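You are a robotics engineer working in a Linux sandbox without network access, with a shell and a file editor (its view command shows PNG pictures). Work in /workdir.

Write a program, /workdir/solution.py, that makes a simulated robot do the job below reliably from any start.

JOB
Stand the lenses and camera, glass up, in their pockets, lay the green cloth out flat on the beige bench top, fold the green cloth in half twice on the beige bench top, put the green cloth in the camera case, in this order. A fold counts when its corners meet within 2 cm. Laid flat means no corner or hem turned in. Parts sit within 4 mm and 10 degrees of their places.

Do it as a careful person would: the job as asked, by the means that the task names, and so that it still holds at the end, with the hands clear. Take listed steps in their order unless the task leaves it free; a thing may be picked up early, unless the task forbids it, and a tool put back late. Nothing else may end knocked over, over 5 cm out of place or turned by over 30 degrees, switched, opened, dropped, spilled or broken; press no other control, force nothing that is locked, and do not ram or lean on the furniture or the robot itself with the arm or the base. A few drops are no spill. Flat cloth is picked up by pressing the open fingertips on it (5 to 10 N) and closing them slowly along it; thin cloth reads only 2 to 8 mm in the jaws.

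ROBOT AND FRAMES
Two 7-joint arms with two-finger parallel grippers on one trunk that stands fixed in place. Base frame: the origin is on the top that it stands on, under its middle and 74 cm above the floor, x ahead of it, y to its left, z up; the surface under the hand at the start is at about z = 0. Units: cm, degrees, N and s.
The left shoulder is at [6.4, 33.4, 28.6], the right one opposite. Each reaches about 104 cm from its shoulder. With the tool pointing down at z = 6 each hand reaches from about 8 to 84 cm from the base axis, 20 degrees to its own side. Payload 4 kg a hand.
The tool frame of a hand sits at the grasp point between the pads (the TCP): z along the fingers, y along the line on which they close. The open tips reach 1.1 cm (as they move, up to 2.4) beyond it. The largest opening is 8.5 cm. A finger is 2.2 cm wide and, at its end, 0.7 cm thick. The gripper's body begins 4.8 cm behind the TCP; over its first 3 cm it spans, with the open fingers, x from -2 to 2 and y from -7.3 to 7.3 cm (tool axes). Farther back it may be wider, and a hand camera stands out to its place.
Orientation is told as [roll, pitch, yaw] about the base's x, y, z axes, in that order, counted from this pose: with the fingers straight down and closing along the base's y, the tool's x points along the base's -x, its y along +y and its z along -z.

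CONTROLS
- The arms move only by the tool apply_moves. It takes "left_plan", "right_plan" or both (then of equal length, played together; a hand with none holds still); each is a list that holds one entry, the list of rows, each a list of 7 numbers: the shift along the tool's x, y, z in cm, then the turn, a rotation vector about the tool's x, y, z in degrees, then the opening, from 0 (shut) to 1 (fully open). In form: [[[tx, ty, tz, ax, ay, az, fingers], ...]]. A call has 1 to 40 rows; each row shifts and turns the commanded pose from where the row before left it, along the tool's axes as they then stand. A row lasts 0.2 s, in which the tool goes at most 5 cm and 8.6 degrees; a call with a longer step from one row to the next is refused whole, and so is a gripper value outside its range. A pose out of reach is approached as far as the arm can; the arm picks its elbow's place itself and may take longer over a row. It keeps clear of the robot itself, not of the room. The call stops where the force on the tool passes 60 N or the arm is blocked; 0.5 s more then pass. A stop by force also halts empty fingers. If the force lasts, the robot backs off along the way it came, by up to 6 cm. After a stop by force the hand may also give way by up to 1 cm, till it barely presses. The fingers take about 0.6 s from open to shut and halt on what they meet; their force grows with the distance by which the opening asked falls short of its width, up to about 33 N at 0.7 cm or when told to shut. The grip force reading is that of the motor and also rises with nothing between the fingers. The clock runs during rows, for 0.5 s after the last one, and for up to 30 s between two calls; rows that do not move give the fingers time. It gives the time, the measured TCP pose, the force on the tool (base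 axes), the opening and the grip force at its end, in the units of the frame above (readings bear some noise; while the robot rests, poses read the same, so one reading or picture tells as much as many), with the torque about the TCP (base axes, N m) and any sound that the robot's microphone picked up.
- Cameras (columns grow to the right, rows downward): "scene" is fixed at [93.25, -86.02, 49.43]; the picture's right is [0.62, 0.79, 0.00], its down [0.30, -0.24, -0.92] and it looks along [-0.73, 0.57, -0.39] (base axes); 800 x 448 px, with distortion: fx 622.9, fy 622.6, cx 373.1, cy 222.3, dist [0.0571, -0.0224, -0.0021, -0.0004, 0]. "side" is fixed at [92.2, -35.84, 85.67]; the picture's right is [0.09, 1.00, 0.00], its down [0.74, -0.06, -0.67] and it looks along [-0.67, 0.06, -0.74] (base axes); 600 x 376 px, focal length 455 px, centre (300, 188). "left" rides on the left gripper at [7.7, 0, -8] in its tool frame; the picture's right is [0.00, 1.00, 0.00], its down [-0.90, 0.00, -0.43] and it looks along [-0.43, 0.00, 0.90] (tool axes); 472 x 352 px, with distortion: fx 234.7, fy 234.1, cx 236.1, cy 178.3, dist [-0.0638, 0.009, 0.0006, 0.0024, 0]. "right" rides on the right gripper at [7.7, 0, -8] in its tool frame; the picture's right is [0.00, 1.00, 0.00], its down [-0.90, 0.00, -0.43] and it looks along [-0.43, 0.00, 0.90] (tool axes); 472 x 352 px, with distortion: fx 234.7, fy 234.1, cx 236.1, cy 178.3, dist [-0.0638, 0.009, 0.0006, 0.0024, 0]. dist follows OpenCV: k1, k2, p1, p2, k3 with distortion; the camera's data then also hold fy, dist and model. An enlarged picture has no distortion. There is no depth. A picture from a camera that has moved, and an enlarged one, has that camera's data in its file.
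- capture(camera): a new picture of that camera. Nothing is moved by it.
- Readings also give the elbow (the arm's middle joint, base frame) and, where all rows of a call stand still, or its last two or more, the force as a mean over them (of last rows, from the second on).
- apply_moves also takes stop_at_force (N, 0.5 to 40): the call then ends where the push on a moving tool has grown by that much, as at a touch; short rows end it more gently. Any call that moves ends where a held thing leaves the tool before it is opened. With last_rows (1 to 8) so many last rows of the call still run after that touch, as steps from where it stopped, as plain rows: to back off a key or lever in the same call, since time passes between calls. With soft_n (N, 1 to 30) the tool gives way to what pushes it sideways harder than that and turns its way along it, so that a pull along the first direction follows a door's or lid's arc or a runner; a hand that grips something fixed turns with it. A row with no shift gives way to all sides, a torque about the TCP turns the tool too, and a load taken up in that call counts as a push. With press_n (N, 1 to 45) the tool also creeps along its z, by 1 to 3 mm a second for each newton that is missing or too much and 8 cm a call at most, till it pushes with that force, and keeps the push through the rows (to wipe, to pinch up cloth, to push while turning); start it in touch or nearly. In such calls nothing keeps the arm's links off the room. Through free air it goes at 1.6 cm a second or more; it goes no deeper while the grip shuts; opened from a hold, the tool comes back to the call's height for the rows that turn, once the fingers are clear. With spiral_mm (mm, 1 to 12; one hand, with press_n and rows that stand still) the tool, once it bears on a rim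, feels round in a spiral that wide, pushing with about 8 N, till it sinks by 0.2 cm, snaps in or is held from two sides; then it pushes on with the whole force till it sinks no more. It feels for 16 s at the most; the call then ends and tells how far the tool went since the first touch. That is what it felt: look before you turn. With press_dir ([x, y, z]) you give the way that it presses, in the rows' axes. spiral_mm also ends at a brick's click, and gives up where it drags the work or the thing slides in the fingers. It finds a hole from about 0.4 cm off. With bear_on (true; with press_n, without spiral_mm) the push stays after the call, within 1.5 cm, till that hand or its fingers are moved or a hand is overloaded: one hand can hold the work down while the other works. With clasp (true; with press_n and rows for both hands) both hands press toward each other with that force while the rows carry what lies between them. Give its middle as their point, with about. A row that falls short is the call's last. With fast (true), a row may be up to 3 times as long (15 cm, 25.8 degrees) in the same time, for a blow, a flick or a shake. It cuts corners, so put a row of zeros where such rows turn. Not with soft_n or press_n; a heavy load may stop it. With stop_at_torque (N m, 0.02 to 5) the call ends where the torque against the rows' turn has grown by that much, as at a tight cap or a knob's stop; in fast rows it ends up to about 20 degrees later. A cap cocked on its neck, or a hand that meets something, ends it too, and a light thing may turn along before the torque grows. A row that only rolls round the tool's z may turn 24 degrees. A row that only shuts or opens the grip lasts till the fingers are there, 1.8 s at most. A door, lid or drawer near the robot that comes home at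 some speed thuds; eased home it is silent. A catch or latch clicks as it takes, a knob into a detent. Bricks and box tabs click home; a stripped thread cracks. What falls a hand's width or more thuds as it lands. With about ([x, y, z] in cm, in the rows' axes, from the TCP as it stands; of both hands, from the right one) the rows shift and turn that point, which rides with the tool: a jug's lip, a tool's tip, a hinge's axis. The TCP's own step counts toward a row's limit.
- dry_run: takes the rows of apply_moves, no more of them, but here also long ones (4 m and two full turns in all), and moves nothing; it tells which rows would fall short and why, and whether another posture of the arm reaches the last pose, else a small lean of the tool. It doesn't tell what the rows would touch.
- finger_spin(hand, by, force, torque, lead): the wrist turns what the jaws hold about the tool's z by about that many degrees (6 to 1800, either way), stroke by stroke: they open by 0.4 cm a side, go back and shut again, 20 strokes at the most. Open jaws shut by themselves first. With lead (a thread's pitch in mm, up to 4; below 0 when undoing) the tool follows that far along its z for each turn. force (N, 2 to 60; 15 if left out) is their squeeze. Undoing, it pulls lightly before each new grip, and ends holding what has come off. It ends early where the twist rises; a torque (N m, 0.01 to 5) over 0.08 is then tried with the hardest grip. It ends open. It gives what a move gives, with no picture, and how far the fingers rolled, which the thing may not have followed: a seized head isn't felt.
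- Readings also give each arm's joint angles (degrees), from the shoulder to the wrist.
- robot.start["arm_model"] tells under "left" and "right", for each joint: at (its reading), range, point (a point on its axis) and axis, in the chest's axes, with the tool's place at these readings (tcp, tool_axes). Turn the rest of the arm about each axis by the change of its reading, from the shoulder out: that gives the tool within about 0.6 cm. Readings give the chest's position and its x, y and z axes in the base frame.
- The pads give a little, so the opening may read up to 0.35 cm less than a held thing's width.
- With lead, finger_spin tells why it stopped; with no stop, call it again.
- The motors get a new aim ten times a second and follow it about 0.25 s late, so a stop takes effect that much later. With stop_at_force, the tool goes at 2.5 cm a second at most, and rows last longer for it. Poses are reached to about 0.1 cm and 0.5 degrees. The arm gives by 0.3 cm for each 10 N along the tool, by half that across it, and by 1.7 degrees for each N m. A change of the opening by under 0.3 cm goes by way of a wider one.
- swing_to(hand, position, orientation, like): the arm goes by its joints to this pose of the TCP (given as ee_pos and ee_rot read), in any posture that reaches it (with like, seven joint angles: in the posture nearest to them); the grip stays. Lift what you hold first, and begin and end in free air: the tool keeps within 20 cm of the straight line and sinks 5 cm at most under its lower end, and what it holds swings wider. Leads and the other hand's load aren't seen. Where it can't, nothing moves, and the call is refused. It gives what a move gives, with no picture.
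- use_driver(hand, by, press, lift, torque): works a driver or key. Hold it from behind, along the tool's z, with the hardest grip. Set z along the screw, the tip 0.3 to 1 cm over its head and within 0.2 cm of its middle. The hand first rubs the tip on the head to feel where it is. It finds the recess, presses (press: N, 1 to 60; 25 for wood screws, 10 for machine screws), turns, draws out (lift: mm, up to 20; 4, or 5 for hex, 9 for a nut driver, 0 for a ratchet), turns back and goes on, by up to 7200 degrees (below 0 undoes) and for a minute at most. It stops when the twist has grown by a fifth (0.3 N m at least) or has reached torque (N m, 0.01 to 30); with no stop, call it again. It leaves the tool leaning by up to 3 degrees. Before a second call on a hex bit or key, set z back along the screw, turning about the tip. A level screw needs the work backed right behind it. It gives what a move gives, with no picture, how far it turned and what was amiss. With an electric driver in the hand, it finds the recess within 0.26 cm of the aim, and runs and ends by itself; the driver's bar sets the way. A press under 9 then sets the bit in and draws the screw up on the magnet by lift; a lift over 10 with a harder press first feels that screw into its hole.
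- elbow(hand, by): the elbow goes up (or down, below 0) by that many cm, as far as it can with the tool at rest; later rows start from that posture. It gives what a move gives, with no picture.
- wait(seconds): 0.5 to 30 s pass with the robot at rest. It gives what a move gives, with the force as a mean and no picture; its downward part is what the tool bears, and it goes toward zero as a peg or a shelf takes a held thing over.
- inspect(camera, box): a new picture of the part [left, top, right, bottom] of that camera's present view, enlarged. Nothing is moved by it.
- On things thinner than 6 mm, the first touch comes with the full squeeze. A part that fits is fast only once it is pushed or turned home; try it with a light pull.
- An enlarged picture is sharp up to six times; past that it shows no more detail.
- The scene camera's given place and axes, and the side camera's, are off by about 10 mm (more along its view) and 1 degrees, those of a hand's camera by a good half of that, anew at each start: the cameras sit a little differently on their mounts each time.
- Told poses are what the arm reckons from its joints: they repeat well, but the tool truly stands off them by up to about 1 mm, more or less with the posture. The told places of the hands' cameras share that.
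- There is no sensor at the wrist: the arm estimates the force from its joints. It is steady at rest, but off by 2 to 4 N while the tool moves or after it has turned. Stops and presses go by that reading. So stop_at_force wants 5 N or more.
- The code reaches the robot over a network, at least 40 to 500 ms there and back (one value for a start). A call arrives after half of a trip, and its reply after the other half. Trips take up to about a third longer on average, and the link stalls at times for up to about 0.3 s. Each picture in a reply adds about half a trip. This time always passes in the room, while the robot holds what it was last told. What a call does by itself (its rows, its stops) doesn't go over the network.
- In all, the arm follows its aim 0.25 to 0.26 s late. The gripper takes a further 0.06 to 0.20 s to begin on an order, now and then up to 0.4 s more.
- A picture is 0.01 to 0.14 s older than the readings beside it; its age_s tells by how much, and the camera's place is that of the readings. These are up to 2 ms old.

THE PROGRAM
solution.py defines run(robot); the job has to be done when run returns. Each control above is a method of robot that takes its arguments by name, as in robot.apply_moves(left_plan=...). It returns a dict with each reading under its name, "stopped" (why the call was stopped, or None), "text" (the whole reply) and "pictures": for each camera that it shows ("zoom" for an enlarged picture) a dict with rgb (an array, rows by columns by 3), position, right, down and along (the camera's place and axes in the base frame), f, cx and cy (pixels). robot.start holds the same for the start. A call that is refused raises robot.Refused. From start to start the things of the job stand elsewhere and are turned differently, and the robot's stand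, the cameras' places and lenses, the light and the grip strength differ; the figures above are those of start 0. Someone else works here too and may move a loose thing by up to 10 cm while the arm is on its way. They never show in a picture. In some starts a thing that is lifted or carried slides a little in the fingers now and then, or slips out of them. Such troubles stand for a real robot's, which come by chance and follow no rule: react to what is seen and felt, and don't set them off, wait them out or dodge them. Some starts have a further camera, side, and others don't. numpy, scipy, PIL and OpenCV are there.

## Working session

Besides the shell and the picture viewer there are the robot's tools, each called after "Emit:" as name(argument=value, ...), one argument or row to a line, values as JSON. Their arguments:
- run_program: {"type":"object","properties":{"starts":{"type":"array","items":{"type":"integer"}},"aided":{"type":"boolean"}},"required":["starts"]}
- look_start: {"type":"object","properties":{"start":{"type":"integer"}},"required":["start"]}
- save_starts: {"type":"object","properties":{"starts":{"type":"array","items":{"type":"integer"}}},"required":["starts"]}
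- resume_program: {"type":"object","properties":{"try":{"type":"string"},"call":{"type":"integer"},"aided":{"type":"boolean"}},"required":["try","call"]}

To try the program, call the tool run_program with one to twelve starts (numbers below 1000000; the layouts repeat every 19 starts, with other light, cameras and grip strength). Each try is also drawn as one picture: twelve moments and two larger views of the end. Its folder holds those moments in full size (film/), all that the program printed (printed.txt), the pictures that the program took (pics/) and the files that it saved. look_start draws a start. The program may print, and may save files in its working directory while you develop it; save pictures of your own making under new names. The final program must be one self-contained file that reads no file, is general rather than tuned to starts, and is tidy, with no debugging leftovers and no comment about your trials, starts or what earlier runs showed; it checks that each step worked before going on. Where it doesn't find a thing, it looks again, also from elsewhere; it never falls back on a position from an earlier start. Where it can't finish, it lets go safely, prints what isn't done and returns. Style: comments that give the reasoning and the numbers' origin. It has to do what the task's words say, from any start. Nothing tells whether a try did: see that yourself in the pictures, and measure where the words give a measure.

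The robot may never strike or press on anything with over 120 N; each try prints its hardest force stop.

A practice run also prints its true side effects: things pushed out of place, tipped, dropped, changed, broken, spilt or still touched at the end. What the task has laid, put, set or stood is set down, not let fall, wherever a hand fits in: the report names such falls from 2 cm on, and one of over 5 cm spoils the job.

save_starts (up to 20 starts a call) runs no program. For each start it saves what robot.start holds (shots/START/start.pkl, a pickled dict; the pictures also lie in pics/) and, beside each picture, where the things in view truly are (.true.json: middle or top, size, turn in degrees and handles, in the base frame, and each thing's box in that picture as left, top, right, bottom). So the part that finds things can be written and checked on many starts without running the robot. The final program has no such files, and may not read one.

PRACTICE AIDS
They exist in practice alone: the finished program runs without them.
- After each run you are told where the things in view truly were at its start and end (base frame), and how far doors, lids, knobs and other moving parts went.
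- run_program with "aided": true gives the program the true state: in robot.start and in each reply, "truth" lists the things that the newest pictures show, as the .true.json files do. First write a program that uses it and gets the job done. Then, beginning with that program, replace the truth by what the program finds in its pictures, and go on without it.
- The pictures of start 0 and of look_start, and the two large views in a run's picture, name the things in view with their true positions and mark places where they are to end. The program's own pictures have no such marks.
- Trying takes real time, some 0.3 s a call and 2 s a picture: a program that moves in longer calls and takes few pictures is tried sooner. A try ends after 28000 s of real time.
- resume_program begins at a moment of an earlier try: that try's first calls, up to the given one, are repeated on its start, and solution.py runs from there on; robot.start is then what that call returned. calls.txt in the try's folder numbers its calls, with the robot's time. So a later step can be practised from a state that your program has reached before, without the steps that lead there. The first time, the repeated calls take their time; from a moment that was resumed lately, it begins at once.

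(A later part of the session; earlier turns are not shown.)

```bash
cd /workdir && cat src/a_rig.py
```

```text
import cv2
import numpy as np
from scipy import ndimage
from scipy.spatial.transform import Rotation

HANDS = ("left", "right")
SIDE = {"left": 1.0, "right": -1.0}
OTHER = {"left": "right", "right": "left"}
UP = np.array([0.0, 0.0, 1.0])
DOWN = np.diag([-1.0, 1.0, -1.0])  # the tool's axes at roll = pitch = yaw = 0


class Trouble(Exception):
    """A step did not work; whoever catches it looks again and retries."""


# ---------------------------------------------------------------- geometry

def unit(v):
    v = np.asarray(v, float)
    return v / np.maximum(np.linalg.norm(v, axis=-1, keepdims=True), 1e-9)


def length(v):
    return np.linalg.norm(v, axis=-1)


def at_height(p, z):
    return np.array([p[0], p[1], z], float)


def heading(degrees):
    return np.array([np.cos(np.radians(degrees)), np.sin(np.radians(degrees)), 0.0])


def bearing(v):
    return float(np.degrees(np.arctan2(v[1], v[0])))


def wrap(degrees):
    return (degrees + 180.0) % 360.0 - 180.0


def turn(axis, degrees):
    return cv2.Rodrigues(unit(axis) * np.radians(degrees))[0]


def turn_between(a, b):
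    """Rotation vector (degrees, in a's axes) that takes the axes a to the axes b."""
    return Rotation.from_matrix(a.T @ b).as_rotvec(degrees=True)


def tool_axes(yaw, lean=0.0, toward=0.0):
    """Fingers down at that yaw, then leant so that they point toward a bearing."""
    return turn(heading(toward - 90), lean) @ turn(UP, yaw) @ DOWN


def lean_and_yaw(axes):
    """Undoes tool_axes: the lean as a rotation vector, and the yaw, in degrees."""
    lean = unit(np.cross(-UP, axes[:, 2])) * np.degrees(np.arccos(np.clip(-axes[2, 2], -1, 1)))
    return lean, bearing(-(turn(lean, -length(lean)) @ axes)[:, 0])


# ---------------------------------------------------------------- the arms

# From arm_model: shoulder to elbow, elbow to wrist, wrist to TCP.
UPPER_ARM, FOREARM, WRIST = 42.1, 31.4, 30.95


def shoulder(hand):
    return np.array([6.0, 33.0 * SIDE[hand], 28.6])


def posture(hand, p, axes):
    """Joint angles for a tool pose with the elbow straight up, or None if out of reach."""
    d = p - WRIST * axes[:, 2] - shoulder(hand)
    cos_elbow = (d @ d - UPPER_ARM ** 2 - FOREARM ** 2) / (2 * UPPER_ARM * FOREARM)
    if abs(cos_elbow) > 1:
        return None
    elbow = np.arccos(cos_elbow)
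    swing = np.arctan2(d[1], d[0])
    lift = np.arctan2(np.hypot(d[0], d[1]), d[2]) - np.arctan2(
        FOREARM * np.sin(elbow), UPPER_ARM + FOREARM * cos_elbow)
    ca, sa, cb, sb = np.cos(swing), np.sin(swing), np.cos(lift + elbow), np.sin(lift + elbow)
    m = np.array([[ca * cb, sa * cb, -sb], [-sa, ca, 0], [ca * sb, sa * sb, cb]]) @ axes
    s = SIDE[hand]
    return np.degrees([-s * swing, lift, 0.0, elbow, s * np.arctan2(m[1, 2], m[0, 2]),
                       np.arccos(np.clip(m[2, 2], -1, 1)), s * np.arctan2(-m[2, 1], m[2, 0])])


def easy_yaw(hand, p):
    """The yaw that leaves the last joint in the middle of its range."""
    return bearing(np.asarray(p, float) - shoulder(hand)) + 180.0


def strain(hand, p, axes):
    """Under 1 the pose is comfortable. Beyond, a joint nears its end, and the arm answers
    that by throwing its elbow out, as far as the walls behind and beside the bench."""
    q = posture(hand, p, axes)
    if q is None:
        return 9.0
    # Two arms' radii and the camera on the wrist want 19 cm from the other arm's column.
    gap = min(length((at - shoulder(OTHER[hand]))[:2]) for at in (p - WRIST * axes[:, 2],
                                                                  p - WRIST / 2 * axes[:, 2]))
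    return max(abs(q[0]) / 95, (45 - q[1]) / 50, abs(q[3] - 80) / 58, abs(q[4]) / 110,
               abs(q[5] - 61) / 49, abs(q[6]) / 122, 1 + (19 - gap) / 20)


def between(hand, start, end, shares):
    """Poses on the straight way between two, turning the way round the last joint allows."""
    leans, yaws = [], []
    for p, axes in (start[:2], end[:2]):
        lean, yaw = lean_and_yaw(axes)
        middle = easy_yaw(hand, p - WRIST * axes[:, 2])
        leans.append(lean)
        yaws.append(middle + wrap(yaw - middle))
    poses = []
    for share in shares:
        lean = leans[0] + share * (leans[1] - leans[0])
        yaw = yaws[0] + share * (yaws[1] - yaws[0])
        poses.append((start[0] + share * (end[0] - start[0]),
                      turn(lean, length(lean)) @ turn(UP, yaw) @ DOWN))
    return poses


def easy_axes(hand, p, yaws, most=45):
    """Tool axes at one of these yaws with the least lean that brings p into comfortable reach."""
    outward = bearing(p - shoulder(hand))
    options = [(tool_axes(yaw, lean, outward), lean) for yaw in yaws
               for lean in range(-most, most + 1, 5)]
    costs = [(max(s, 1.0), abs(lean), s) for axes, lean in options for s in [strain(hand, p, axes)]]
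    return options[costs.index(min(costs))][0]


# ---------------------------------------------------------------- pictures

CAMERA_PLACE = np.array([7.7, 0.0, -8.0])  # in the tool's axes


class View:
    """A hand camera's picture. mount is that camera's error (shift in cm, turn in degrees, both
    in its own axes); all its views share the array, so calibrating corrects the older ones too."""

    def __init__(self, picture, mount):
        self.rgb = np.ascontiguousarray(picture["rgb"])
        self.mount = mount
        self.told_eye = np.array(picture["position"], float)
        self.told_axes = np.array([picture[k] for k in ("right", "down", "along")], float).T
        self.focal = np.array([picture["f"], picture.get("fy", picture["f"])], float)
        self.centre = np.array([picture["cx"], picture["cy"]]) - 0.5  # to count from a pixel's middle
        self.dist = np.array(picture.get("dist", np.zeros(5)), float)
        self.size = np.array(self.rgb.shape[1::-1])

    @property
    def eye(self):
        return self.told_eye + self.told_axes @ self.mount[:3]

    @property
    def axes(self):
        return self.told_axes @ turn(self.mount[3:], length(self.mount[3:]))

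    def pixels(self, points):
        local = (np.asarray(points, float) - self.eye) @ self.axes
        xy = local[..., :2] / np.maximum(local[..., 2:], 1e-3)
        if self.dist.any():
            k1, k2, p1, p2, _ = self.dist
            x, y = xy[..., 0], xy[..., 1]
            r = np.minimum(x * x + y * y, 2.5)  # the polynomial folds back outside the picture
            gain = 1 + k1 * r + k2 * r * r
            xy = np.stack([x * gain + 2 * p1 * x * y + p2 * (r + 2 * x * x),
                           y * gain + 2 * p2 * x * y + p1 * (r + 2 * y * y)], axis=-1)
        return xy * self.focal + self.centre

    def rays(self, pixels):
        xy = (np.asarray(pixels, float).reshape(-1, 1, 2) - self.centre) / self.focal
        xy = cv2.undistortPoints(xy, np.eye(3), self.dist).reshape(-1, 2)
        return unit(np.c_[xy, np.ones(len(xy))] @ self.axes.T)

    def on_plane(self, pixels, z):
        rays = self.rays(pixels)
        return self.eye + rays * ((z - self.eye[2]) / rays[:, 2:])

    def inside(self, pixels):
        return np.all((pixels >= 0) & (pixels <= self.size - 1), axis=-1)


# ---------------------------------------------------------------- the robot

FULL_OPENING = 8.5
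ROW_SECONDS = 0.2


class Rig:
    """Moves in the base frame and pictures, on top of the robot's own calls."""

    def __init__(self, robot):
        self.robot = robot
        self.state = dict(robot.start)
        self.opening = {hand: min(self.width(hand), FULL_OPENING) for hand in HANDS}
        self.mount = {hand: np.zeros(6) for hand in HANDS}
        self.lens = {hand: (robot.start["pictures"][hand], self.pose(hand)) for hand in HANDS}

    def call(self, name, **arguments):
        try:
            reply = getattr(self.robot, name)(**arguments)
        except self.robot.Refused as refusal:
            raise Trouble(f"{name} was refused: {refusal}") from None
        self.state.update(reply)
        return reply

    def pose(self, hand):
        told = Rotation.from_euler("xyz", self.state[hand + "_ee_rot"], degrees=True)
        return np.array(self.state[hand + "_ee_pos"], float), told.as_matrix() @ DOWN

    def width(self, hand):
        return float(self.state[hand + "_width"])

    def force(self, hand):
        return np.array(self.state[hand + "_force"], float)

    def move(self, paths, speed=20.0, rest=0, **options):
        """Takes each hand named in paths through its list of (position, axes) or (position, axes,
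        opening in cm), the hands in step, at up to speed cm/s. Tells why it stopped, or None."""
        now = {hand: (*self.pose(hand), self.opening[hand]) for hand in paths}
        rows = {hand: [] for hand in paths}
        for goals in zip(*paths.values()):
            goals = {hand: (*goal, now[hand][2])[:3] for hand, goal in zip(paths, goals)}
            count = 1
            for hand, goal in goals.items():
                way = between(hand, now[hand], goal, np.linspace(0, 1, 5))
                degrees = 4 * max(length(turn_between(a[1], b[1])) for a, b in zip(way, way[1:]))
                count = max(count, degrees / 8.0,  # a row may turn 8.6 degrees
                            length(goal[0] - now[hand][0]) / (speed * ROW_SECONDS),
                            abs(goal[2] - now[hand][2]) / (speed * ROW_SECONDS))
            count = int(np.ceil(count))
            shares = np.arange(1, count + 1) / count
            for hand, goal in goals.items():
                p, axes, opening = now[hand]
                for share, (next_p, next_axes) in zip(shares, between(hand, now[hand], goal, shares)):
                    fingers = np.clip((opening + share * (goal[2] - opening)) / FULL_OPENING, 0, 1)
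                    row = [*(axes.T @ (next_p - p)), *turn_between(axes, next_axes), fingers]
                    rows[hand].append([float(value) for value in row])
                    p, axes = next_p, next_axes
                now[hand] = goal
        for hand in paths:
            rows[hand] += [[0.0] * 6 + rows[hand][-1][6:]] * rest
            self.opening[hand] = now[hand][2]
        for first in range(0, len(rows[hand]), 40):
            plans = {hand + "_plan": [rows[hand][first:first + 40]] for hand in paths}
            stopped = self.call("apply_moves", **plans, **options)["stopped"]
            if stopped:
                return stopped
        return None

    def glide(self, paths, **options):
        """A move on which nothing should be met or lost."""
        stopped = self.move(paths, **options)
        if stopped:
            raise Trouble(stopped)

    def swing(self, hand, p, axes):
        angles = Rotation.from_matrix(axes @ DOWN).as_euler("xyz", degrees=True)
        self.call("swing_to", hand=hand, position=p.tolist(), orientation=angles.tolist(),
                  like=posture(hand, p, axes).tolist())

    def raise_elbow(self, hand):
        """Rows let the elbow drift sideways, toward the walls; this puts it back on top."""
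        q = posture(hand, *self.pose(hand))
        if q is not None:
            top = shoulder(hand)[2] + UPPER_ARM * np.cos(np.radians(q[1]))
            sag = top - self.state[hand + "_elbow"][2]
            if sag > 1.0:
                self.call("elbow", hand=hand, by=float(sag + 1.0))

    def look(self, hand, points=None):
        """A picture from that hand: the whole, or enlarged on these points."""
        if points is None:
            return View(self.call("capture", camera=hand)["pictures"][hand], self.mount[hand])
        # The camera rides on the tool, so its first picture tells where a point of the tool's
        # frame shows.
        picture, (first_p, first_axes) = self.lens[hand]
        first = View(picture, self.mount[hand])
        p, axes = self.pose(hand)
        pixels = first.pixels((np.asarray(points) - p) @ axes @ first_axes.T + first_p)
        half = np.clip((np.ptp(pixels, axis=0) / first.size).max(), 1 / 6, 1) * first.size / 2
        middle = np.clip((pixels.min(axis=0) + pixels.max(axis=0)) / 2, half, first.size - half)
        box = [int(round(v)) for v in (*(middle - half), *(middle + half))]
        return View(self.call("inspect", camera=hand, box=box)["pictures"]["zoom"], self.mount[hand])


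def viewpoint(hand, target, distance, slant=0.0, toward=0.0, twist=0.0):
    """A comfortable tool pose whose camera sees target from that distance, as nearly as may be
    along a line slanted toward a bearing and with the last joint twisted that far."""
    best = None
    wanted = tool_axes(0, slant, toward)[:, 2]
    outward = heading(bearing(target - shoulder(hand)))
    for give in np.linspace(-0.9, 0.9, 13):
        sight = unit(wanted + give * outward)
        for less in (1.0, 0.7, 0.4, 0.0):
            axes = tool_axes(easy_yaw(hand, target - (distance + 20) * sight) + less * twist,
                             np.degrees(np.arccos(-sight[2])), bearing(sight))
            # The part of the picture above the fingers has its middle 12 degrees off the tool's z.
            axes = axes @ turn([0, 1, 0], 12)
            p = target - distance * sight - axes @ CAMERA_PLACE
            cost = 20 * max(strain(hand, p, axes) - 0.95, 0) + abs(give) + 0.5 * (1 - less)
            if best is None or cost < best[0]:
                best = cost, p, axes
    return best[1:]


def box_points(middle, half):
    signs = np.array([[x, y, z] for x in (-1, 1) for y in (-1, 1) for z in (-1, 1)])
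    return np.asarray(middle) + signs * half


def tip_reach(opening):
    """How far the tips stand beyond the TCP: they swing on 5.7 cm links, from 1.1 to 2.4 cm."""
    return np.sqrt(5.7 ** 2 - (opening / 2 - 0.55) ** 2) - 3.27
```

```bash
cd /workdir && cat src/b_case.py src/d_clothsee.py
```

```text
# ---------------------------------------------------------------- measuring in pictures

def sample(image, pixels):
    """The image's values at these pixels, interpolated."""
    flat = pixels.reshape(-1, pixels.shape[-2], 2).astype(np.float32)
    values = cv2.remap(image, flat, None, cv2.INTER_LINEAR, borderMode=cv2.BORDER_REPLICATE)
    return values.reshape(pixels.shape[:-1] + image.shape[2:])


def plane_grid(low, high, step, z):
    x, y = np.meshgrid(*(np.arange(low[k], high[k], step) for k in (0, 1)), indexing="ij")
    return np.dstack([x, y, np.full_like(x, z)])


def log_colours(view):
    """In logarithms an edge is as strong in dim light as in bright; 12 drowns the grain."""
    return np.log(cv2.GaussianBlur(view.rgb.astype(np.float32), (0, 0), 0.8) + 12)


def find_edges(view, image, points, tangents, reach, falling=False):
    """Looks up to reach cm to both sides of a model's edge points for the picture's edge. Gives
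    its pixels, the normals and weights. With falling, only an edge counts that is dark on the
    right of the tangent as seen from the camera."""
    pixels = view.pixels(points)
    along = unit(view.pixels(points + 0.01 * tangents) - pixels)
    normals = np.c_[-along[:, 1], along[:, 0]]
    span = max(reach * view.focal[0] / length(points.mean(axis=0) - view.eye), 2.0)
    steps = np.arange(-np.ceil(span), np.ceil(span) + 0.25, 0.5)
    profile = sample(image, pixels[:, None] + steps[:, None] * normals[:, None])
    change = profile[:, :-4] - profile[:, 4:]
    change = change if falling else length(change)
    steps = steps[2:-2]
    best = np.argmax((change * np.exp(-0.7 * (steps / span) ** 2))[:, 1:-1], axis=1) + 1
    before, peak, after = (change[np.arange(len(best)), best + k] for k in (-1, 0, 1))
    fine = np.clip(0.25 * (after - before) / np.maximum(2 * peak - before - after, 1e-6), -0.5, 0.5)
    weights = np.clip(peak / 0.15 - 0.15, 0, 1) * view.inside(pixels)
    return pixels + (steps[best] + fine)[:, None] * normals, normals, weights


def edge_errors(view, points, found):
    """How far (cm) the points show from the edges found for them."""
    pixels, normals, weights = found
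    scale = length(points - view.eye) / view.focal[0]
    return ((view.pixels(points) - pixels) * normals).sum(axis=1) * weights * scale


def settle(errors, values, pull, scale, rounds=6):
    """Gauss-Newton on errors(values), distrusting errors well over scale; pull weighs each
    value's own distance from zero against them."""
    for _ in range(rounds):
        now = errors(values)
        slopes = np.array([errors(values + 0.01 * step) - now for step in np.eye(len(values))]) / 0.01
        trust = 1 / (1 + (now / max(scale, 2 * np.median(np.abs(now)))) ** 2)
        values = values - np.linalg.solve((slopes * trust) @ slopes.T + np.diag(pull ** 2 + 1e-9),
                                          slopes @ (trust * now) + pull ** 2 * values)
    return values


def rectangle(low, high, step):
    """Points and tangents anticlockwise round a rectangle in the plane z = 0."""
    corners = np.array([[low[0], low[1], 0], [high[0], low[1], 0],
                        [high[0], high[1], 0], [low[0], high[1], 0]], float)
    points, tangents = [], []
    for a, b in zip(corners, np.roll(corners, -1, axis=0)):
        count = max(int(length(b - a) / step), 1)
        points.append(a + np.outer((np.arange(count) + 0.5) / count, b - a))
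        tangents.append(np.tile(unit(b - a), (count, 1)))
    return np.vstack(points), np.vstack(tangents)


def within(points, low, high, margin=0.0):
    return np.all((points[..., :2] > np.subtract(low, margin))
                  & (points[..., :2] < np.add(high, margin)), axis=-1)


# ---------------------------------------------------------------- the case

class Case:
    """The case on its board. Its own axes start on the bench under its middle, with x from the
    foam strip toward the open bay. The sizes were measured in enlarged pictures."""

    BOARD = (-16.5, -12.0), (16.5, 21.0)
    RIM = (-15.3, -11.4), (15.3, 11.4)
    FOAM = (-15.05, -11.15), (-8.2, 11.15)
    BAY = (-8.2, -11.15), (15.05, 11.15)
    BOARD_Z, BAY_Z, FOAM_Z, RIM_Z = 0.9, 1.3, 3.3, 3.5
    POCKET_X = -11.6
    POCKET_Y = {"silver lens": -8.4, "black lens": -2.8, "gold lens": 2.8, "blue camera": 8.4}

    def __init__(self, x, y, yaw):
        self.pose = np.array([x, y, yaw], float)
        self.origin = np.array([x, y, 0.0])
        self.axes = turn(UP, yaw)

    def to_base(self, points):
        return self.origin + np.asarray(points, float) @ self.axes.T

    def to_own(self, points):
        return (np.asarray(points, float) - self.origin) @ self.axes

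    def pocket(self, name):
        return self.to_base([self.POCKET_X, self.POCKET_Y[name], self.FOAM_Z])

    def strip(self):
        return self.to_base(box_points([self.POCKET_X, 0, self.FOAM_Z], [5.0, 12.5, 0]))

    def height(self, points, margin=0.0):
        """The height of what stands under these points, with everything margin cm wider."""
        own = self.to_own(points)
        return np.select([within(own, *self.BAY, -margin), within(own, *self.FOAM, -margin),
                          within(own, *self.RIM, margin), within(own, *self.BOARD, margin)],
                         [self.BAY_Z, self.FOAM_Z, self.RIM_Z, self.BOARD_Z], 0.0)

    def darkness(self, points):
        """A sketch from above: about how much darker than the bench, in log red."""
        own = self.to_own(points)
        holes = [length(own[..., :2] - (self.POCKET_X, y)) < 1.6 for y in self.POCKET_Y.values()]
        return np.select([np.any(holes, axis=0), within(own, *self.FOAM), within(own, *self.BAY),
                          within(own, *self.RIM, 0.2), within(own, *self.BOARD)],
                         [0.8, 0.25, 1.0, 1.5, 0.5], 0.0).astype(np.float32)

    def foam_outline(self, view):
        """The foam's outline in the case's axes; from outside, the rim hides the foam's own edge."""
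        points, tangents = rectangle(*self.FOAM, 0.35)
        outward = np.cross(tangents, UP)
        behind_rim = (((self.to_own(view.eye) - points) * outward).sum(axis=1) > 0) & (outward[:, 0] < 0.5)
        points[:, 2] = np.where(behind_rim, self.RIM_Z, self.FOAM_Z)
        return points, tangents


def match_case(view, low, high, yaws, step, spot, half):
    """Slides the sketch of the case, a square round one spot of it, over the picture as it would
    look from straight above. Gives the best correlation and that case."""
    grid = plane_grid(np.subtract(low, half), np.add(high, half), step, Case.FOAM_Z)
    seen = -sample(log_colours(view)[..., 0], view.pixels(grid))
    patch = plane_grid((-half, -half), (half, half), step, 0)
    best = -1.0, None
    for yaw in yaws:
        case = Case(*(-turn(UP, yaw) @ spot)[:2], yaw)
        mask = within(case.to_own(patch), *Case.RIM, 2.0).astype(np.float32)
        scores = np.nan_to_num(cv2.matchTemplate(seen, case.darkness(patch), cv2.TM_CCOEFF_NORMED,
                                                 mask=mask), posinf=0, neginf=0)
        scores[scores > 1] = 0  # a blank part of the picture divides by nothing
        where = np.unravel_index(scores.argmax(), scores.shape)
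        if scores[where] > best[0]:
            best = scores[where], Case(*(grid[where] + half + case.origin)[:2], yaw)
    return best


def find_case(view):
    """The case to about 2 cm, or None."""
    score, case = match_case(view, (15, view.eye[1] - 45), (55, view.eye[1] + 45),
                             np.arange(0, 360, 5), 0.5, np.zeros(3), 20)
    return case if score > 0.55 else None


def fit_case(case, views, mounts=()):
    """Fits the case to the foam's outline in these views, and with it the cameras' mounts if
    given: an error of a mount turns with the hand, while the case stays. Also gives the median
    error left, in cm."""
    spot = np.array([Case.POCKET_X, 0, 0])
    near = case.to_base(spot)[:2]
    guesses = [match_case(view, near - 3.5, near + 3.5, case.pose[2] + np.arange(-4, 5), 0.2, spot, 13)[1]
               if mounts else case for view in views]
    images = [log_colours(view)[..., 0] for view in views]
    outlines = [case.foam_outline(view) for view in views]

    def errors(values):
        for k, mount in enumerate(mounts):
            mount[:] = values[3 + 6 * k:9 + 6 * k]
        trial = Case(*values[:3])
        return np.concatenate([edge_errors(view, trial.to_base(points), edges)
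                               for view, (points, _), edges in zip(views, outlines, found)])

    values = np.concatenate([case.pose, *mounts])
    # A mount is off by about 0.5 cm or degrees; a view's 170 points share an error of 0.02 cm.
    pull = np.r_[np.zeros(3), np.full(6 * len(mounts), 0.15)]
    for reach in (0.7, 0.3):
        found = [find_edges(view, image, guess.to_base(points), tangents @ guess.axes.T, reach, True)
                 for view, image, guess, (points, tangents) in zip(views, images, guesses, outlines)]
        values = settle(errors, values, pull, 0.08)
        left = errors(values)
        guesses = [Case(*values[:3])] * len(views)
    return guesses[0], float(np.median(np.where(left == 0, 1.0, np.abs(left))))


# ---------------------------------------------------------------- seeing the cloth

def greenness(view):
    """About 0 on bench, case and robot, 0.2 to 0.4 on the cloth; shadows don't change it."""
    rgb = cv2.GaussianBlur(view.rgb.astype(np.float32), (0, 0), 0.7) + 6
    total = rgb.sum(axis=2)
    pale = (np.ptp(rgb, axis=2) < 0.09 * total) & (total > np.percentile(total, 60))
    if pale.sum() > 500:  # the bench tells the colour cast
        rgb /= np.median(rgb[pale], axis=0)
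    red, green, blue = np.moveaxis(rgb, 2, 0)
    return np.minimum((green - red) / (green + red), 3 * (green - blue) / (green + blue) + 0.08)


OUTLINE_STEP = 0.2


def cloth_rim(view):
    """The pixels round the largest green patch, or None."""
    green = cv2.resize(greenness(view), None, fx=2, fy=2)
    mask = cv2.morphologyEx((green > 0.075).astype(np.uint8), cv2.MORPH_OPEN, np.ones((3, 3)))
    mask = cv2.morphologyEx(mask, cv2.MORPH_CLOSE, np.ones((5, 5)))  # the sheen on a crease is grey
    count, labels = cv2.connectedComponents(mask)
    sure = np.bincount(labels[green > 0.18], minlength=count)
    sure[0] = 0
    if sure.max() < 600:
        return None
    rims, _ = cv2.findContours((labels == sure.argmax()).astype(np.uint8), cv2.RETR_EXTERNAL,
                               cv2.CHAIN_APPROX_NONE)
    return max(rims, key=len)[:, 0] / 2 - 0.25


class Outline:
    """The outline of the lying cloth, anticlockwise, in the base frame."""

    def __init__(self, view, rim, z=0.15):
        self.view = view
        self.cut_off = bool(rim.min() < 1 or np.any(rim > view.size - 2))
        points = ndimage.gaussian_filter1d(view.on_plane(rim, z), 1.2, axis=0, mode="wrap")
        moments = cv2.moments(points[:, :2].astype(np.float32))
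        self.area = moments["m00"]
        self.middle = np.array([moments["m10"] / self.area, moments["m01"] / self.area, 0])
        if cv2.contourArea(points[:, :2].astype(np.float32), oriented=True) < 0:
            points = points[::-1]
        run = np.r_[0, np.cumsum(length(np.diff(points, axis=0)))]
        even = np.arange(0, run[-1], OUTLINE_STEP)
        self.points = np.c_[np.interp(even, run, points[:, 0]), np.interp(even, run, points[:, 1]),
                            np.zeros(len(even))]

    def angles(self, arm):
        """The inner angle at each point between the chords of that length, and its bisector."""
        steps = int(arm / OUTLINE_STEP)
        ahead, back = (np.roll(self.points, k, axis=0) - self.points for k in (-steps, steps))
        first = np.degrees(np.arctan2(ahead[:, 1], ahead[:, 0]))
        angle = (np.degrees(np.arctan2(back[:, 1], back[:, 0])) - first) % 360
        return angle, first + angle / 2

    def tips(self, bluntest=140):
        """The points that stick out, as (place, inward bearing, angle)."""
        wide, inward = self.angles(4.0)
        angle = (wide + self.angles(1.2)[0]) / 2
        least = ndimage.minimum_filter1d(angle, int(4.0 / OUTLINE_STEP), mode="wrap")
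        return [(self.points[k], inward[k], angle[k])
                for k in np.flatnonzero((angle == least) & (angle < bluntest))]
```

```bash
cd /workdir && cat dev/hook.py dev/exp3.py dev/dv.py dev/mont.py
```

```text
# ---- dev instrumentation
import time as _t, pickle as _pk
np.set_printoptions(precision=2,suppress=True,linewidth=200)
_T0=_t.time(); _N=[0]; _TR={}; _V=[0]
def log(*a):
    with open('log.txt','a') as f: f.write(' '.join(str(x) for x in a)+'\n')
print=log
_call=Rig.call
def _c(self,name,**k):
    try: r=_call(self,name,**k)
    except Trouble as e:
        log('   ! REFUSED',e); raise
    _N[0]+=1
    for t in r.get('truth',[]):
        if 'centre' in t: _TR[t['name']]=t
    if name not in('capture','inspect','dry_run'):
        hs=[h for h in HANDS if h+'_plan' in k or k.get('hand')==h]
        log('   #%d %.0fs/%.0f %s'%(_N[0],self.state['clock'],_t.time()-_T0,name[:5]),*['%s %s F%s w%.2f g%.0f el%s'%(h[0],np.round(self.pose(h)[0],2),np.round(self.force(h)),self.width(h),self.state[h+'_gripper_force'],np.round(self.state[h+'_elbow'])) for h in hs],(r['stopped'] or '')[:110],*[l for l in r['text'].split('\n') if not l.startswith(('left','right','clock','chest','stopped'))])
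    return r
Rig.call=_c
_look=Rig.look
def _l(self,hand,points=None):
    v=_look(self,hand,points); _V[0]+=1; v.n=_V[0]
    pic=dict(next(iter(self.state['pictures'].values())))
    cv2.imwrite('v%03d.png'%v.n,pic.pop('rgb')[:,:,::-1])
    with open('views.pkl','ab') as f: _pk.dump(dict(n=v.n,pic=pic,hand=hand,pose={h:self.pose(h) for h in HANDS},width={h:self.width(h) for h in HANDS},mount=self.mount[hand].copy(),truth=dict(_TR),call=_N[0]),f)
    log('   view',v.n,hand,'#%d'%_N[0])
    return v
Rig.look=_l
def snap(rig,cam='side'):
    if cam in rig.robot.start['pictures']: rig.call('capture',camera=cam)
def cl():
    t=_TR.get('green cloth')
    if t: log('CLOTH',t['own_corners'],t['top_z'],t['lies_open'],{k:v for k,v in t.items() if k not in('name','centre','corners','own_corners','top_z','lies_open')} or '')
    return t

def start_up(rig):
    for t in rig.robot.start.get('truth',[]):
        if 'centre' in t: _TR[t['name']]=t
    rig.swing('right',np.array([40,-45,40.]),tool_axes(180)); rig.swing('left',np.array([43,12,40.]),tool_axes(180))
    v0=rig.look('left'); vr=rig.look('right'); case=find_case(v0); vs=[v0]
    strip=case.to_base([Case.POCKET_X,0,3.3])
    for h in HANDS:
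        out=bearing(strip-shoulder(h))
        for d,sl,to,tw in ((24,22,out+90,-70),(34,0,0,0),(24,22,out-90,70)):
            rig.glide({h:[viewpoint(h,strip,d,sl,to,tw)]},rest=1); vs.append(rig.look(h,case.strip()))
        if h=='left': rig.glide({h:[(np.array([40,case.pose[1]+32,35.]),tool_axes(180))]}); rig.raise_elbow(h)
    case,e=fit_case(case,vs,[rig.mount[h] for h in HANDS]); log('CASE',case.pose,e,rig.mount)
    return case,vr

def pinch_pose(hand,spot,inward,opening,roll):
    best=None
    for off in (0,20,-20,40,-40):
        for flip in (90,-90):
            for tilt in (0,8,-8,16,-16,24,-24,32,-32):
                way=inward+off
                axes=turn(heading(way-90),roll)@turn(heading(way),tilt)@tool_axes(way+flip)
                low=np.array([-0.6*np.sign(axes[2,0])*(tilt!=0),0,tip_reach(opening)])
                p=spot-axes@low; p[2]=-axes[2,2]*tip_reach(opening)+1.1*abs(axes[2,0])
                c=300*max(strain(hand,p,axes)-1,0)+abs(off)/4+abs(tilt)/2+2*strain(hand,p,axes)+(50 if axes[2,0]<-0.42 else 0)
                if best is None or c<best[0]: best=c,p,axes,way,off,tilt
    log('pinch',hand,spot,'inward %.0f off %d tilt %d'%(inward,*best[4:]))
    return best[1:4]
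def pinch(rig,hand,tip,inward,var):
    opening,bite,fixed,roll=[(6.8,4.6,0,0),(5.0,3.2,1,2),(5.5,3.2,0,2)][var]
    p,axes,way=pinch_pose(hand,tip,inward,opening,roll)
    p=p+heading(way)*(bite-opening/2)
    rig.glide({hand:[(p+8*UP,axes,opening)]}); rig.glide({hand:[(p+0.6*UP,axes)]},speed=12)
    down=(axes.T@-UP).tolist()
    rig.move({hand:[rig.pose(hand)]},rest=2,press_n=7,press_dir=down)
    p,axes=rig.pose(hand)
    rig.move({hand:[(p+fixed*heading(way)*opening/2,axes,0.0)]},speed=3.5,rest=2,press_n=7,press_dir=down)
    p,axes=rig.pose(hand)
    rig.move({hand:[(p+4*UP,axes)]},speed=10)
    p,axes=rig.pose(hand)
    rig.look(hand,box_points(p+axes[:,2]*1.5,2.2)); cl()
    ok=rig.width(hand)>0.04
    log('PINCH var',var,'ok' if ok else 'MISS',rig.width(hand))
    return ok
def see(rig,hand,middle,half,dist=36):
    rig.glide({hand:[(*viewpoint(hand,middle,dist),8.5)]})
    v=rig.look(hand,box_points(middle,[half,half,0])); cl()
    return Outline(v,cloth_rim(v))
def held(hand,p,yaw):
    p=np.array(p,float); return p,easy_axes(hand,p,[yaw])
def yaw_of(rig,h): return lean_and_yaw(rig.pose(h)[1])[1]
def release(rig,hands,w=5.0):
    rig.move({h:[(*rig.pose(h),w)] for h in hands},speed=8,rest=1)
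    rig.move({h:[held(h,rig.pose(h)[0]+9*UP,yaw_of(rig,h))] for h in hands},speed=15)

def run(robot):
    rig=Rig(robot); case,vr=start_up(rig)
    var=int(round(robot.start['right_ee_pos'][2]*100))%3
    yL=case.pose[1]-17
    mid=Outline(vr,cloth_rim(vr)).middle
    def grab(h,middle,half,score):
        for k in range(3):
            o=see(rig,h,middle,half); tips=o.tips(); log('tips',[(t[0][:2].round(1).tolist(),round(t[2])) for t in tips])
            t=max(tips,key=lambda t:score(t,o))
            if pinch(rig,h,t[0],t[1],(var+k)%3): return
        raise Trouble('no pinch')
    grab('right',mid,17,lambda t,o:length(t[0]-o.middle)-t[2]/10+0.3*t[0][0])
    p=rig.pose('right')[0]; T=np.array([36,yL+1,0.])
    lv=viewpoint('left',T+12*UP,38,65,-80)
    rig.glide({'right':[held('right',[p[0],p[1]+5,35],160),held('right',T+48*UP,180)],'left':[rig.pose('left'),lv]},rest=3)
    v=rig.look('left'); cl(); snap(rig)
    rays=v.rays(cloth_rim(v)); n=unit(at_height(T-v.eye,0)); P=v.eye+rays*((T-v.eye)@n/(rays@n))[:,None]
    low=P[P[:,2].argmin()]; hang=48-low[2]; log('low',low,'hang',hang)
    rig.glide({'right':[held('right',T+(hang+1)*UP,180),held('right',T+[0,-0.6*hang,0.5*hang],180),held('right',T+[0,-hang-3,6],160)]},speed=15)
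    grab('left',T+[0,-8,0],14,lambda t,o:t[0][1]-t[2]/20)
    a,b=rig.pose('left')[0],rig.pose('right')[0]; d=length(a-b); log('span',d)
    yl,yr=yaw_of(rig,'left'),yaw_of(rig,'right')
    def both(way,d,yl,yr,y0,**k):
        rig.glide({'left':[held('left',[x,y0,z],yl) for x,z in way],'right':[held('right',[x,y0-d,z],yr) for x,z in way]},**k)
    both([(42,25),(54,38)],d,yl,yr,yL,rest=3); snap(rig); snap(rig,'scene'); cl()
    both([(54,31),(38,16),(24,4)],d,yl,yr,yL,speed=15)
    release(rig,['right'])
    grab('right',np.array([42,yL-20,0.]),18,lambda t,o:t[0][0]-t[2]/20)
    a,b=rig.pose('left')[0],rig.pose('right')[0]; log('span',length(a-b))
    rot=wrap(-90-bearing(b-a)); yr=yaw_of(rig,'right')+rot
    d=31.5-2*0.7*[4.6,3.2,3.2][var]; yl=yl-45; ins=(31.5-d)/2
    yl,yr=[easy_yaw(h,q)+np.clip(wrap(y-easy_yaw(h,q)),-95,95) for h,y,q in (('left',yl,[38,yL,0]),('right',yr,[38,yL-30,0]))]
    both([(32,25),(22,38)],d,yl,yr,yL-ins,rest=3); snap(rig); snap(rig,'scene'); cl()
    both([(20,33),(38,17),(53,3.5)],d,yl,yr,yL-ins,speed=15); snap(rig); cl()
    release(rig,HANDS)
    rig.glide({'left':[(np.array([42,yL+35,30.]),tool_axes(160))]})
    o=see(rig,'right',np.array([39,yL-16,0.]),19,42); log('AREA',o.area,[(t[0][:2].round(1).tolist(),round(t[2])) for t in o.tips()])
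import sys,pickle,glob,os
sys.path.insert(0,'/workdir/dev')
for f in sorted(glob.glob('/workdir/src/*.py')): exec(compile(open(f).read(),f,'exec'))
from mont import mont
np.set_printoptions(precision=2,suppress=True,linewidth=200)
def views(run):
    run=glob.glob('/workdir/runs/'+run)[0]; out={}; M={h:np.zeros(6) for h in HANDS}
    with open(run+'/views.pkl','rb') as f:
        while 1:
            try: d=pickle.load(f)
            except EOFError: break
            d['pic']['rgb']=cv2.imread(run+'/v%03d.png'%d['n'])[:,:,::-1]
            M[d['hand']][:]=d['mount']
            v=View(d['pic'],M[d['hand']]); v.d=d; v.n=d['n']; v.truth=d['truth']; out[d['n']]=v
    return out
S6=(3,4,6,7,8,9,10,13,15,16,17,18)
def cal6(s):
    V=views(f'006_start{s}'); cy=V[10].truth['camera case']['centre'][1]
    c,e=fit_case(Case(36.5,cy,0),[V[n] for n in (1,10,11,13,18,19,21)],[V[1].mount,V[2].mount])
    return V,c,e
def ortho(v,c,half,s=10,z=0,img=None):
    X,Y=np.meshgrid(np.arange(-half,half,1/s)+c[0],np.arange(-half,half,1/s)+c[1],indexing='ij')
    uv=v.pixels(np.dstack([X,Y,X*0+z])).astype(np.float32)
    return cv2.remap(v.rgb[:,:,::-1] if img is None else img,uv[...,0],uv[...,1],cv2.INTER_LINEAR)
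def dots(im,uv,col=(0,0,255),k=1,r=1):
    for q in np.reshape(uv,(-1,2)):
        if np.all(np.abs(q)<3000): cv2.circle(im,tuple(np.round(((q+.5)*k-.5)*16).astype(int).tolist()),int(16*r),col,-1,cv2.LINE_AA,4)
import sys,cv2,numpy as np,glob,os
def mont(files,out,cols=3,w=472,h=352):
    ims=[]
    for f in files:
        im=cv2.imread(f) if isinstance(f,str) else f
        s=min(w/im.shape[1],h/im.shape[0]); im=cv2.resize(im,None,fx=s,fy=s,interpolation=cv2.INTER_AREA)[:h,:w]
        c=np.zeros((h,w,3),np.uint8); c[:im.shape[0],:im.shape[1]]=im
        if isinstance(f,str): cv2.putText(c,os.path.basename(f)[:-4],(3,14),0,0.45,(0,255,255),1)
        ims.append(c)
    while len(ims)%cols: ims.append(np.zeros_like(ims[0]))
    cv2.imwrite(out,np.vstack([np.hstack(ims[i:i+cols]) for i in range(0,len(ims),cols)]))
if __name__=='__main__':
    w=int(sys.argv[2]); mont(sys.argv[3:],'/workdir/dev/m.png',int(sys.argv[1]),w,int(w*352/472))
```

View /workdir/runs/007_start0/film.png

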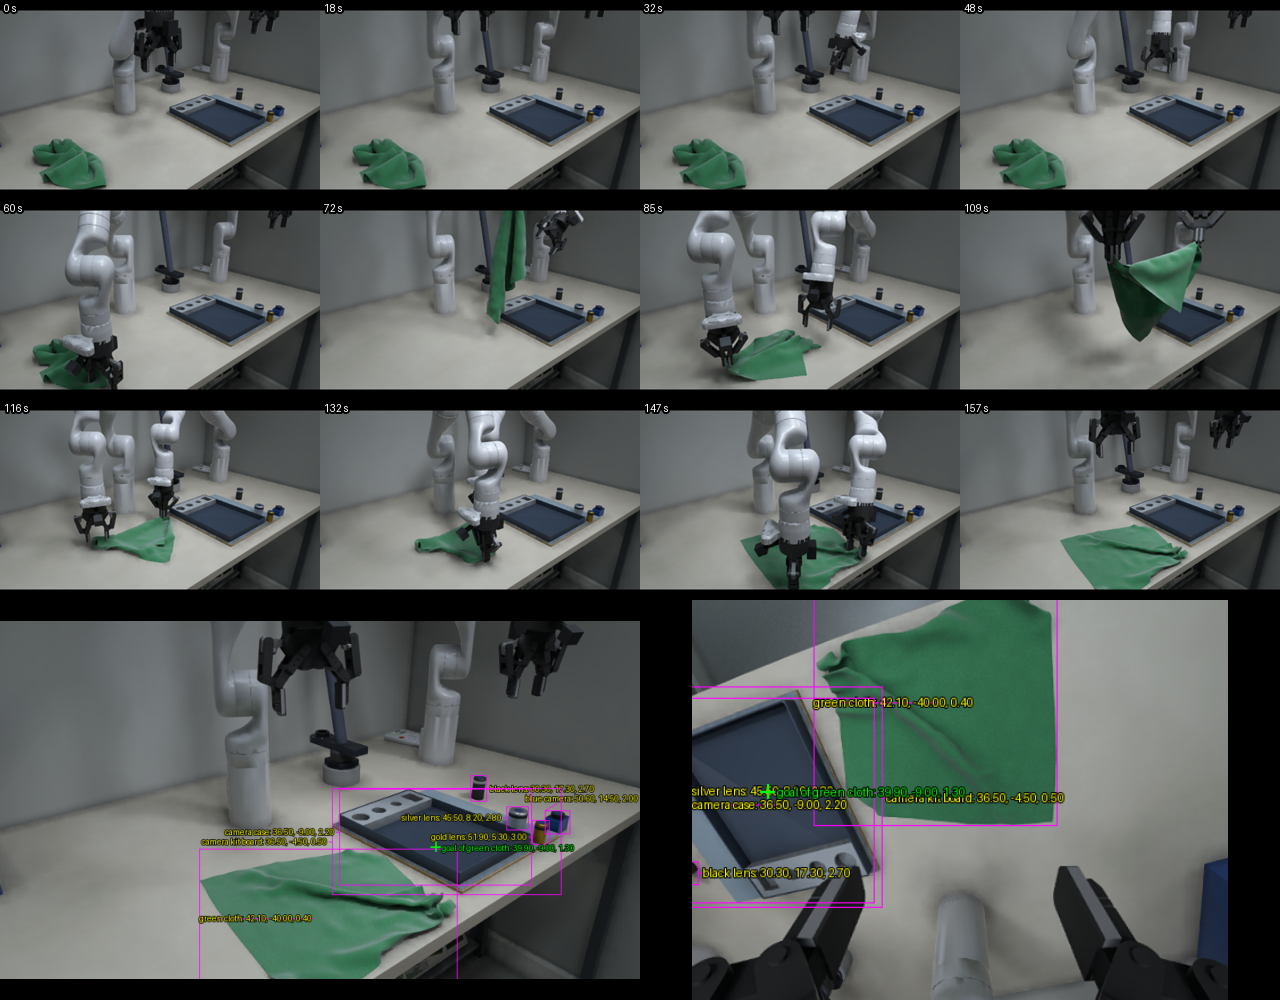

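```bash
cd /workdir && cat runs/007_start0/log.txt | cut -c1-260; cat shots/0/pics/*side*.true.json | head -c 3000
```

```text
   #1 9s/15 swing r [ 40.02 -45.01  39.99] F[ 1. -1.  0.] w8.53 g0 el[ 10. -35.  70.] 
   #2 18s/31 swing l [42.95 11.97 39.99] F[ 2.  1. -4.] w8.53 g0 el[16. 28. 69.] 
   view 1 left #3
   view 2 right #4
   #5 25s/44 apply l [25.4  -9.37 18.92] F[-0.  0. -0.] w8.53 g0 el[21. 16. 64.] 
   view 3 left #6
   #7 29s/52 apply l [23.02 -4.23 27.91] F[-1.  1. -3.] w8.53 g0 el[11. 29. 70.] 
   view 4 left #8
   #9 32s/57 apply l [25.4  -9.4  19.02] F[ 1.  1. -3.] w8.53 g0 el[18. 17. 66.] 
   view 5 left #10
   #11 36s/64 apply l [39.91 22.55 34.96] F[-1. -1. -3.] w8.53 g0 el[10. 32. 70.] 
   #12 39s/70 apply r [26.02 -8.95 18.85] F[ 0. -1.  1.] w8.53 g0 el[ 15. -30.  69.] 
   view 6 right #13
   #14 44s/77 apply r [26.4  -8.51 28.54] F[ 0. -2. -0.] w8.53 g0 el[ 13. -32.  70.] 
   view 7 right #15
   #16 48s/84 apply r [25.89 -8.81 18.98] F[0. 0. 1.] w8.53 g0 el[ 21. -30.  68.] 
   view 8 right #17
CASE [36.56 -9.1  -0.18] 0.023572741864947344 {'left': array([-0.01,  0.15,  0.83, -0.13, -0.02,  0.05]), 'right': array([ 0.13, -0.44, -0.11, -0.17, -0.24,  0.12])}
   #18 55s/96 apply r [ 24.64 -63.42  26.45] F[ 2. -1.  0.] w8.53 g0 el[  6. -34.  71.] 
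   view 9 right #19
CLOTH [[22.1, -74.5, 0.1], [17.9, -68.2, 0.1], [40.0, -69.1, 0.1], [25.5, -75.7, 0.1]] 5.7 0.27 
tips [([43.8, -63.8], 109), ([17.3, -62.4], 104), ([15.6, -74.6], 120), ([25.6, -75.7], 111)]
pinch right [ 43.78 -63.79   0.  ] inward 198 off 0 tilt 0
   #20 58s/101 apply r [ 42.61 -64.09   9.56] F[ 0. -2.  0.] w6.80 g0 el[ 25. -50.  62.] 
   #21 59s/106 apply r [ 42.64 -64.23   2.32] F[ 0. -1.  1.] w6.83 g0 el[ 28. -52.  59.] 
   #22 60s/114 apply r [ 42.67 -64.26   1.83] F[-1. -1.  4.] w6.87 g1 el[ 29. -53.  58.] 
   #23 66s/148 apply r [ 42.73 -64.36   2.59] F[-1. -3.  8.] w0.27 g33 el[ 28. -52.  59.] 
   #24 67s/158 apply r [ 42.59 -64.19   6.23] F[ 0. -1. -1.] w0.27 g32 el[ 27. -51.  61.] 
   view 10 right #25
CLOTH [[22.1, -74.5, 0.1], [18.2, -68.4, 0.1], [43.3, -68.0, 2.6], [25.9, -75.4, 0.1]] 6.3 0.28 
PINCH var 0 ok 0.27
   #26 72s/212 apply l [32.66 -1.81 29.31] F[ 1.  1. -4.] w8.53 g0 el[ 9. 32. 70.] r [ 36.12 -25.22  48.21] F[ 1. -3.  1.] w0.24 g33 el[  7. -34.  71.] 
   view 11 left #27
CLOTH [[38.3, -29.9, 6.0], [27.2, -21.3, 16.7], [40.0, -24.5, 44.4], [40.3, -20.0, 24.4]] 48.2 0.1 
low [ 38.03 -25.28  10.95] hang 37.047483377270574
   #29 79s/277 apply r [ 36.36 -65.14   5.96] F[ 2. -2.  1.] w0.24 g33 el[ 22. -53.  62.] 
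   #30 82s/299 apply l [ 33.57 -27.77  26.6 ] F[-1.  0. -2.] w8.53 g0 el[16.  5. 59.] 
   view 12 left #31
CLOTH [[43.7, -35.0, 1.3], [25.4, -35.9, 0.1], [40.5, -64.2, 3.0], [50.3, -47.5, 0.1]] 5.9 0.41 
tips [([47.7, -45.9], 61), ([43.4, -35.4], 70), ([25.5, -36.0], 102), ([28.0, -54.9], 94)]
pinch left [ 43.39 -35.43   0.  ] inward 212 off 0 tilt 16
   #32 85s/321 apply l [ 42.4  -36.26   9.93] F[-1.  1. -4.] w6.80 g0 el[22. -2. 45.] 
   #33 87s/338 apply l [ 42.42 -36.11   2.43] F[-1.  1. -3.] w6.80 g0 el[22. -3. 42.] 
   #34 89s/349 apply l [ 42.39 -36.37   2.05] F[-0.  1.  5.] w6.94 g2 el[22. -4. 42.] 
   #35 103s/472 apply l [ 42.53 -36.44   2.91] F[-1.  0.  6.] w0.71 g6 el[22. -3. 42.] 
   #36 104s/488 apply l [ 42.48 -36.09   5.84] F[-1.  0. -3.] w0.27 g33 el[22. -3. 44.] 
   view 13 left #37
CLOTH [[41.8, -34.9, 4.1], [25.5, -35.7, 0.1], [40.6, -64.2, 3.2], [52.9, -49.6, 0.1]] 5.9 0.45 
PINCH var 0 ok 0.27
span 29.66832823062331
   #38 108s/524 apply l [ 53.83 -26.15  38.09] F[-2.  0. -2.] w0.27 g33 el[24.  9. 58.] r [ 53.98 -55.62  37.91] F[-0. -2. -0.] w0.24 g33 el[ 25. -44.  64.] 
CLOTH [[53.5, -25.3, 36.1], [49.2, -41.8, 8.6], [58.1, -54.4, 35.3], [59.4, -39.3, 21.1]] 37.9 0.19 
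   #41 114s/577 apply l [ 24.12 -26.2    3.99] F[ 1.  0. -2.] w0.27 g33 el[13. -2. 51.] r [ 24.01 -55.83   4.08] F[ 2. -1. -0.] w0.27 g33 el[ 17. -50.  65.] 
   #42 116s/592 apply r [ 24.   -55.84   4.05] F[ 2. -0. -1.] w5.00 g0 el[ 17. -50.  65.] 
   #43 118s/601 apply r [ 24.05 -55.83  13.09] F[ 0. -2. -1.] w5.00 g0 el[ 11. -42.  69.] 
   #44 120s/618 apply r [ 40.17 -45.62  27.14] F[ 1. -2.  0.] w8.53 g0 el[ 11. -37.  70.] 
   view 14 right #45
CLOTH [[23.3, -24.7, 2.7], [46.3, -43.3, 0.7], [28.4, -54.2, 1.2], [39.3, -38.7, 1.4]] 3.5 0.39 
tips [([46.2, -43.4], 114), ([23.6, -24.3], 133), ([21.7, -24.4], 55), ([22.0, -26.2], 134), ([19.7, -56.6], 120), ([24.8, -58.3], 140)]
pinch right [ 46.17 -43.44   0.  ] inward 174 off 0 tilt 0
   #46 125s/647 apply r [ 45.13 -43.18   9.72] F[-0. -4.  1.] w6.80 g0 el[ 26. -39.  65.] 
   #47 127s/656 apply r [ 44.89 -43.33   2.17] F[ 0. -2.  1.] w6.80 g0 el[ 31. -41.  61.] 
   #48 128s/663 apply r [ 44.92 -43.35   1.79] F[-0. -1.  4.] w6.80 g1 el[ 32. -41.  61.] 
   #49 132s/693 apply r [ 44.9  -43.31   2.55] F[-2. -1.  8.] w0.20 g33 el[ 31. -41.  62.] 
   #50 134s/704 apply r [ 44.89 -43.34   6.27] F[-1. -2. -1.] w0.20 g33 el[ 28. -40.  64.] 
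   view 15 right #51
CLOTH [[23.2, -24.6, 2.7], [44.9, -43.2, 4.6], [30.6, -53.7, 1.2], [40.1, -37.9, 3.4]] 5.6 0.37 
PINCH var 0 ok 0.2
span 27.077200741583315
   #52 138s/749 apply l [ 21.84 -29.24  37.97] F[-2.  0. -2.] w0.27 g33 el[ 9. 21. 69.] r [ 22.06 -54.39  38.05] F[-0. -2.  2.] w0.20 g33 el[  4. -32.  71.] 
CLOTH [[22.6, -28.9, 36.1], [22.1, -54.2, 36.4], [22.3, -54.7, 5.5], [17.2, -27.8, 13.1]] 37.4 0.15 
   #55 144s/795 apply l [ 53.29 -29.53   3.89] F[-1. -1.  1.] w0.24 g33 el[30.  1. 42.] r [ 52.98 -54.47   3.5 ] F[ 0. -0. -0.] w0.20 g33 el[ 35. -43.  58.] 
CLOTH [[53.9, -28.2, 2.4], [53.0, -54.4, 1.9], [21.3, -53.6, 0.1], [35.3, -26.0, 0.1]] 3.2 0.76 
   #57 147s/812 apply l [ 53.1  -29.44   3.57] F[-0.  2. -2.] w5.00 g0 el[30.  1. 42.] r [ 52.98 -54.47   3.49] F[-0. -0. -1.] w5.03 g0 el[ 35. -43.  58.] 
   #58 149s/821 apply l [ 53.19 -29.49  12.59] F[-1. -0. -2.] w5.00 g0 el[30.  2. 44.] r [ 52.98 -54.43  12.44] F[ 1. -3.  1.] w5.03 g0 el[ 30. -42.  62.] 
   #59 153s/828 apply l [42.1   8.89 29.89] F[-1.  1. -3.] w5.00 g0 el[15. 23. 68.] 
   #60 157s/834 apply r [ 38.12 -41.82  33.08] F[ 0. -3.  1.] w8.53 g0 el[  7. -34.  71.] 
   view 16 right #61
CLOTH [[55.2, -25.7, 0.9], [54.5, -55.6, 0.4], [21.2, -53.8, 0.1], [35.3, -26.0, 0.1]] 2.7 0.78 
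AREA 985.2125747756418 [([56.1, -27.9], 130), ([55.0, -25.4], 87), ([36.8, -21.9], 133), ([30.6, -25.3], 138), ([21.5, -53.6], 100), ([52.1, -58.3], 125)]
{"time_s": 0.0, "things": [{"name": "silver lens", "centre": [45.5, 8.2, 2.8], "size": [3.6, 3.6, 3.8], "yaw": -157.0, "tilt": 0, "foot_top_z": [0.9, 4.7], "box": [479, 266, 502, 290]}, {"name": "black lens", "centre": [30.3, 17.3, 2.7], "size": [2.9, 2.9, 5.4], "yaw": -10.0, "tilt": 0, "foot_top_z": [0.0, 5.4], "box": [494, 207, 514, 231]}, {"name": "gold lens", "centre": [51.9, 5.3, 3.0], "size": [2.3, 2.3, 4.2], "yaw": 37.0, "tilt": 0, "foot_top_z": [0.9, 5.1], "box": [479, 297, 497, 317]}, {"name": "blue camera", "centre": [50.6, 14.5, 2.0], "size": [3.0, 4.2, 4.0], "yaw": 2.0, "tilt": 0, "foot_top_z": [0.0, 4.0], "box": [512, 289, 544, 312]}, {"name": "green cloth", "centre": [27.1, -67.5, 1.6], "corners": [[43.5, -63.4, 0.6], [17.0, -63.3, 1.6], [17.0, -74.3, 3.8], [39.9, -69.4, 0.3]], "top_z": 5.7, "own_corners": [[22.1, -74.5, 0.1], [17.9, -68.2, 0.1], [40.0, -69.1, 0.1], [25.5, -75.7, 0.1]], "lies_open": 0.27, "box": [94, 199, 171, 302]}, {"name": "beige bench top", "top": [16.5, -19.5, 0.0], "size": [144.0, 80.0], "yaw": 90.0}, {"name": "camera case", "top": [39.9, -9.0, 1.3], "size": [22.0, 22.8], "yaw": 90.0}, {"name": "camera kit board", "centre": [36.5, -4.5, 0.5], "size": [33.0, 33.0, 0.9], "yaw": 90.0, "tilt": 0, "foot_top_z": [0.0, 0.9], "box": [334, 193, 519, 330]}, {"name": "camera case", "centre": [36.5, -9.0, 2.2], "size": [22.8, 30.6, 2.6], "yaw": 90.0, "tilt": 0, "foot_top_z": [0.9, 3.5], "box": [338, 192, 474, 321]}]}
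```

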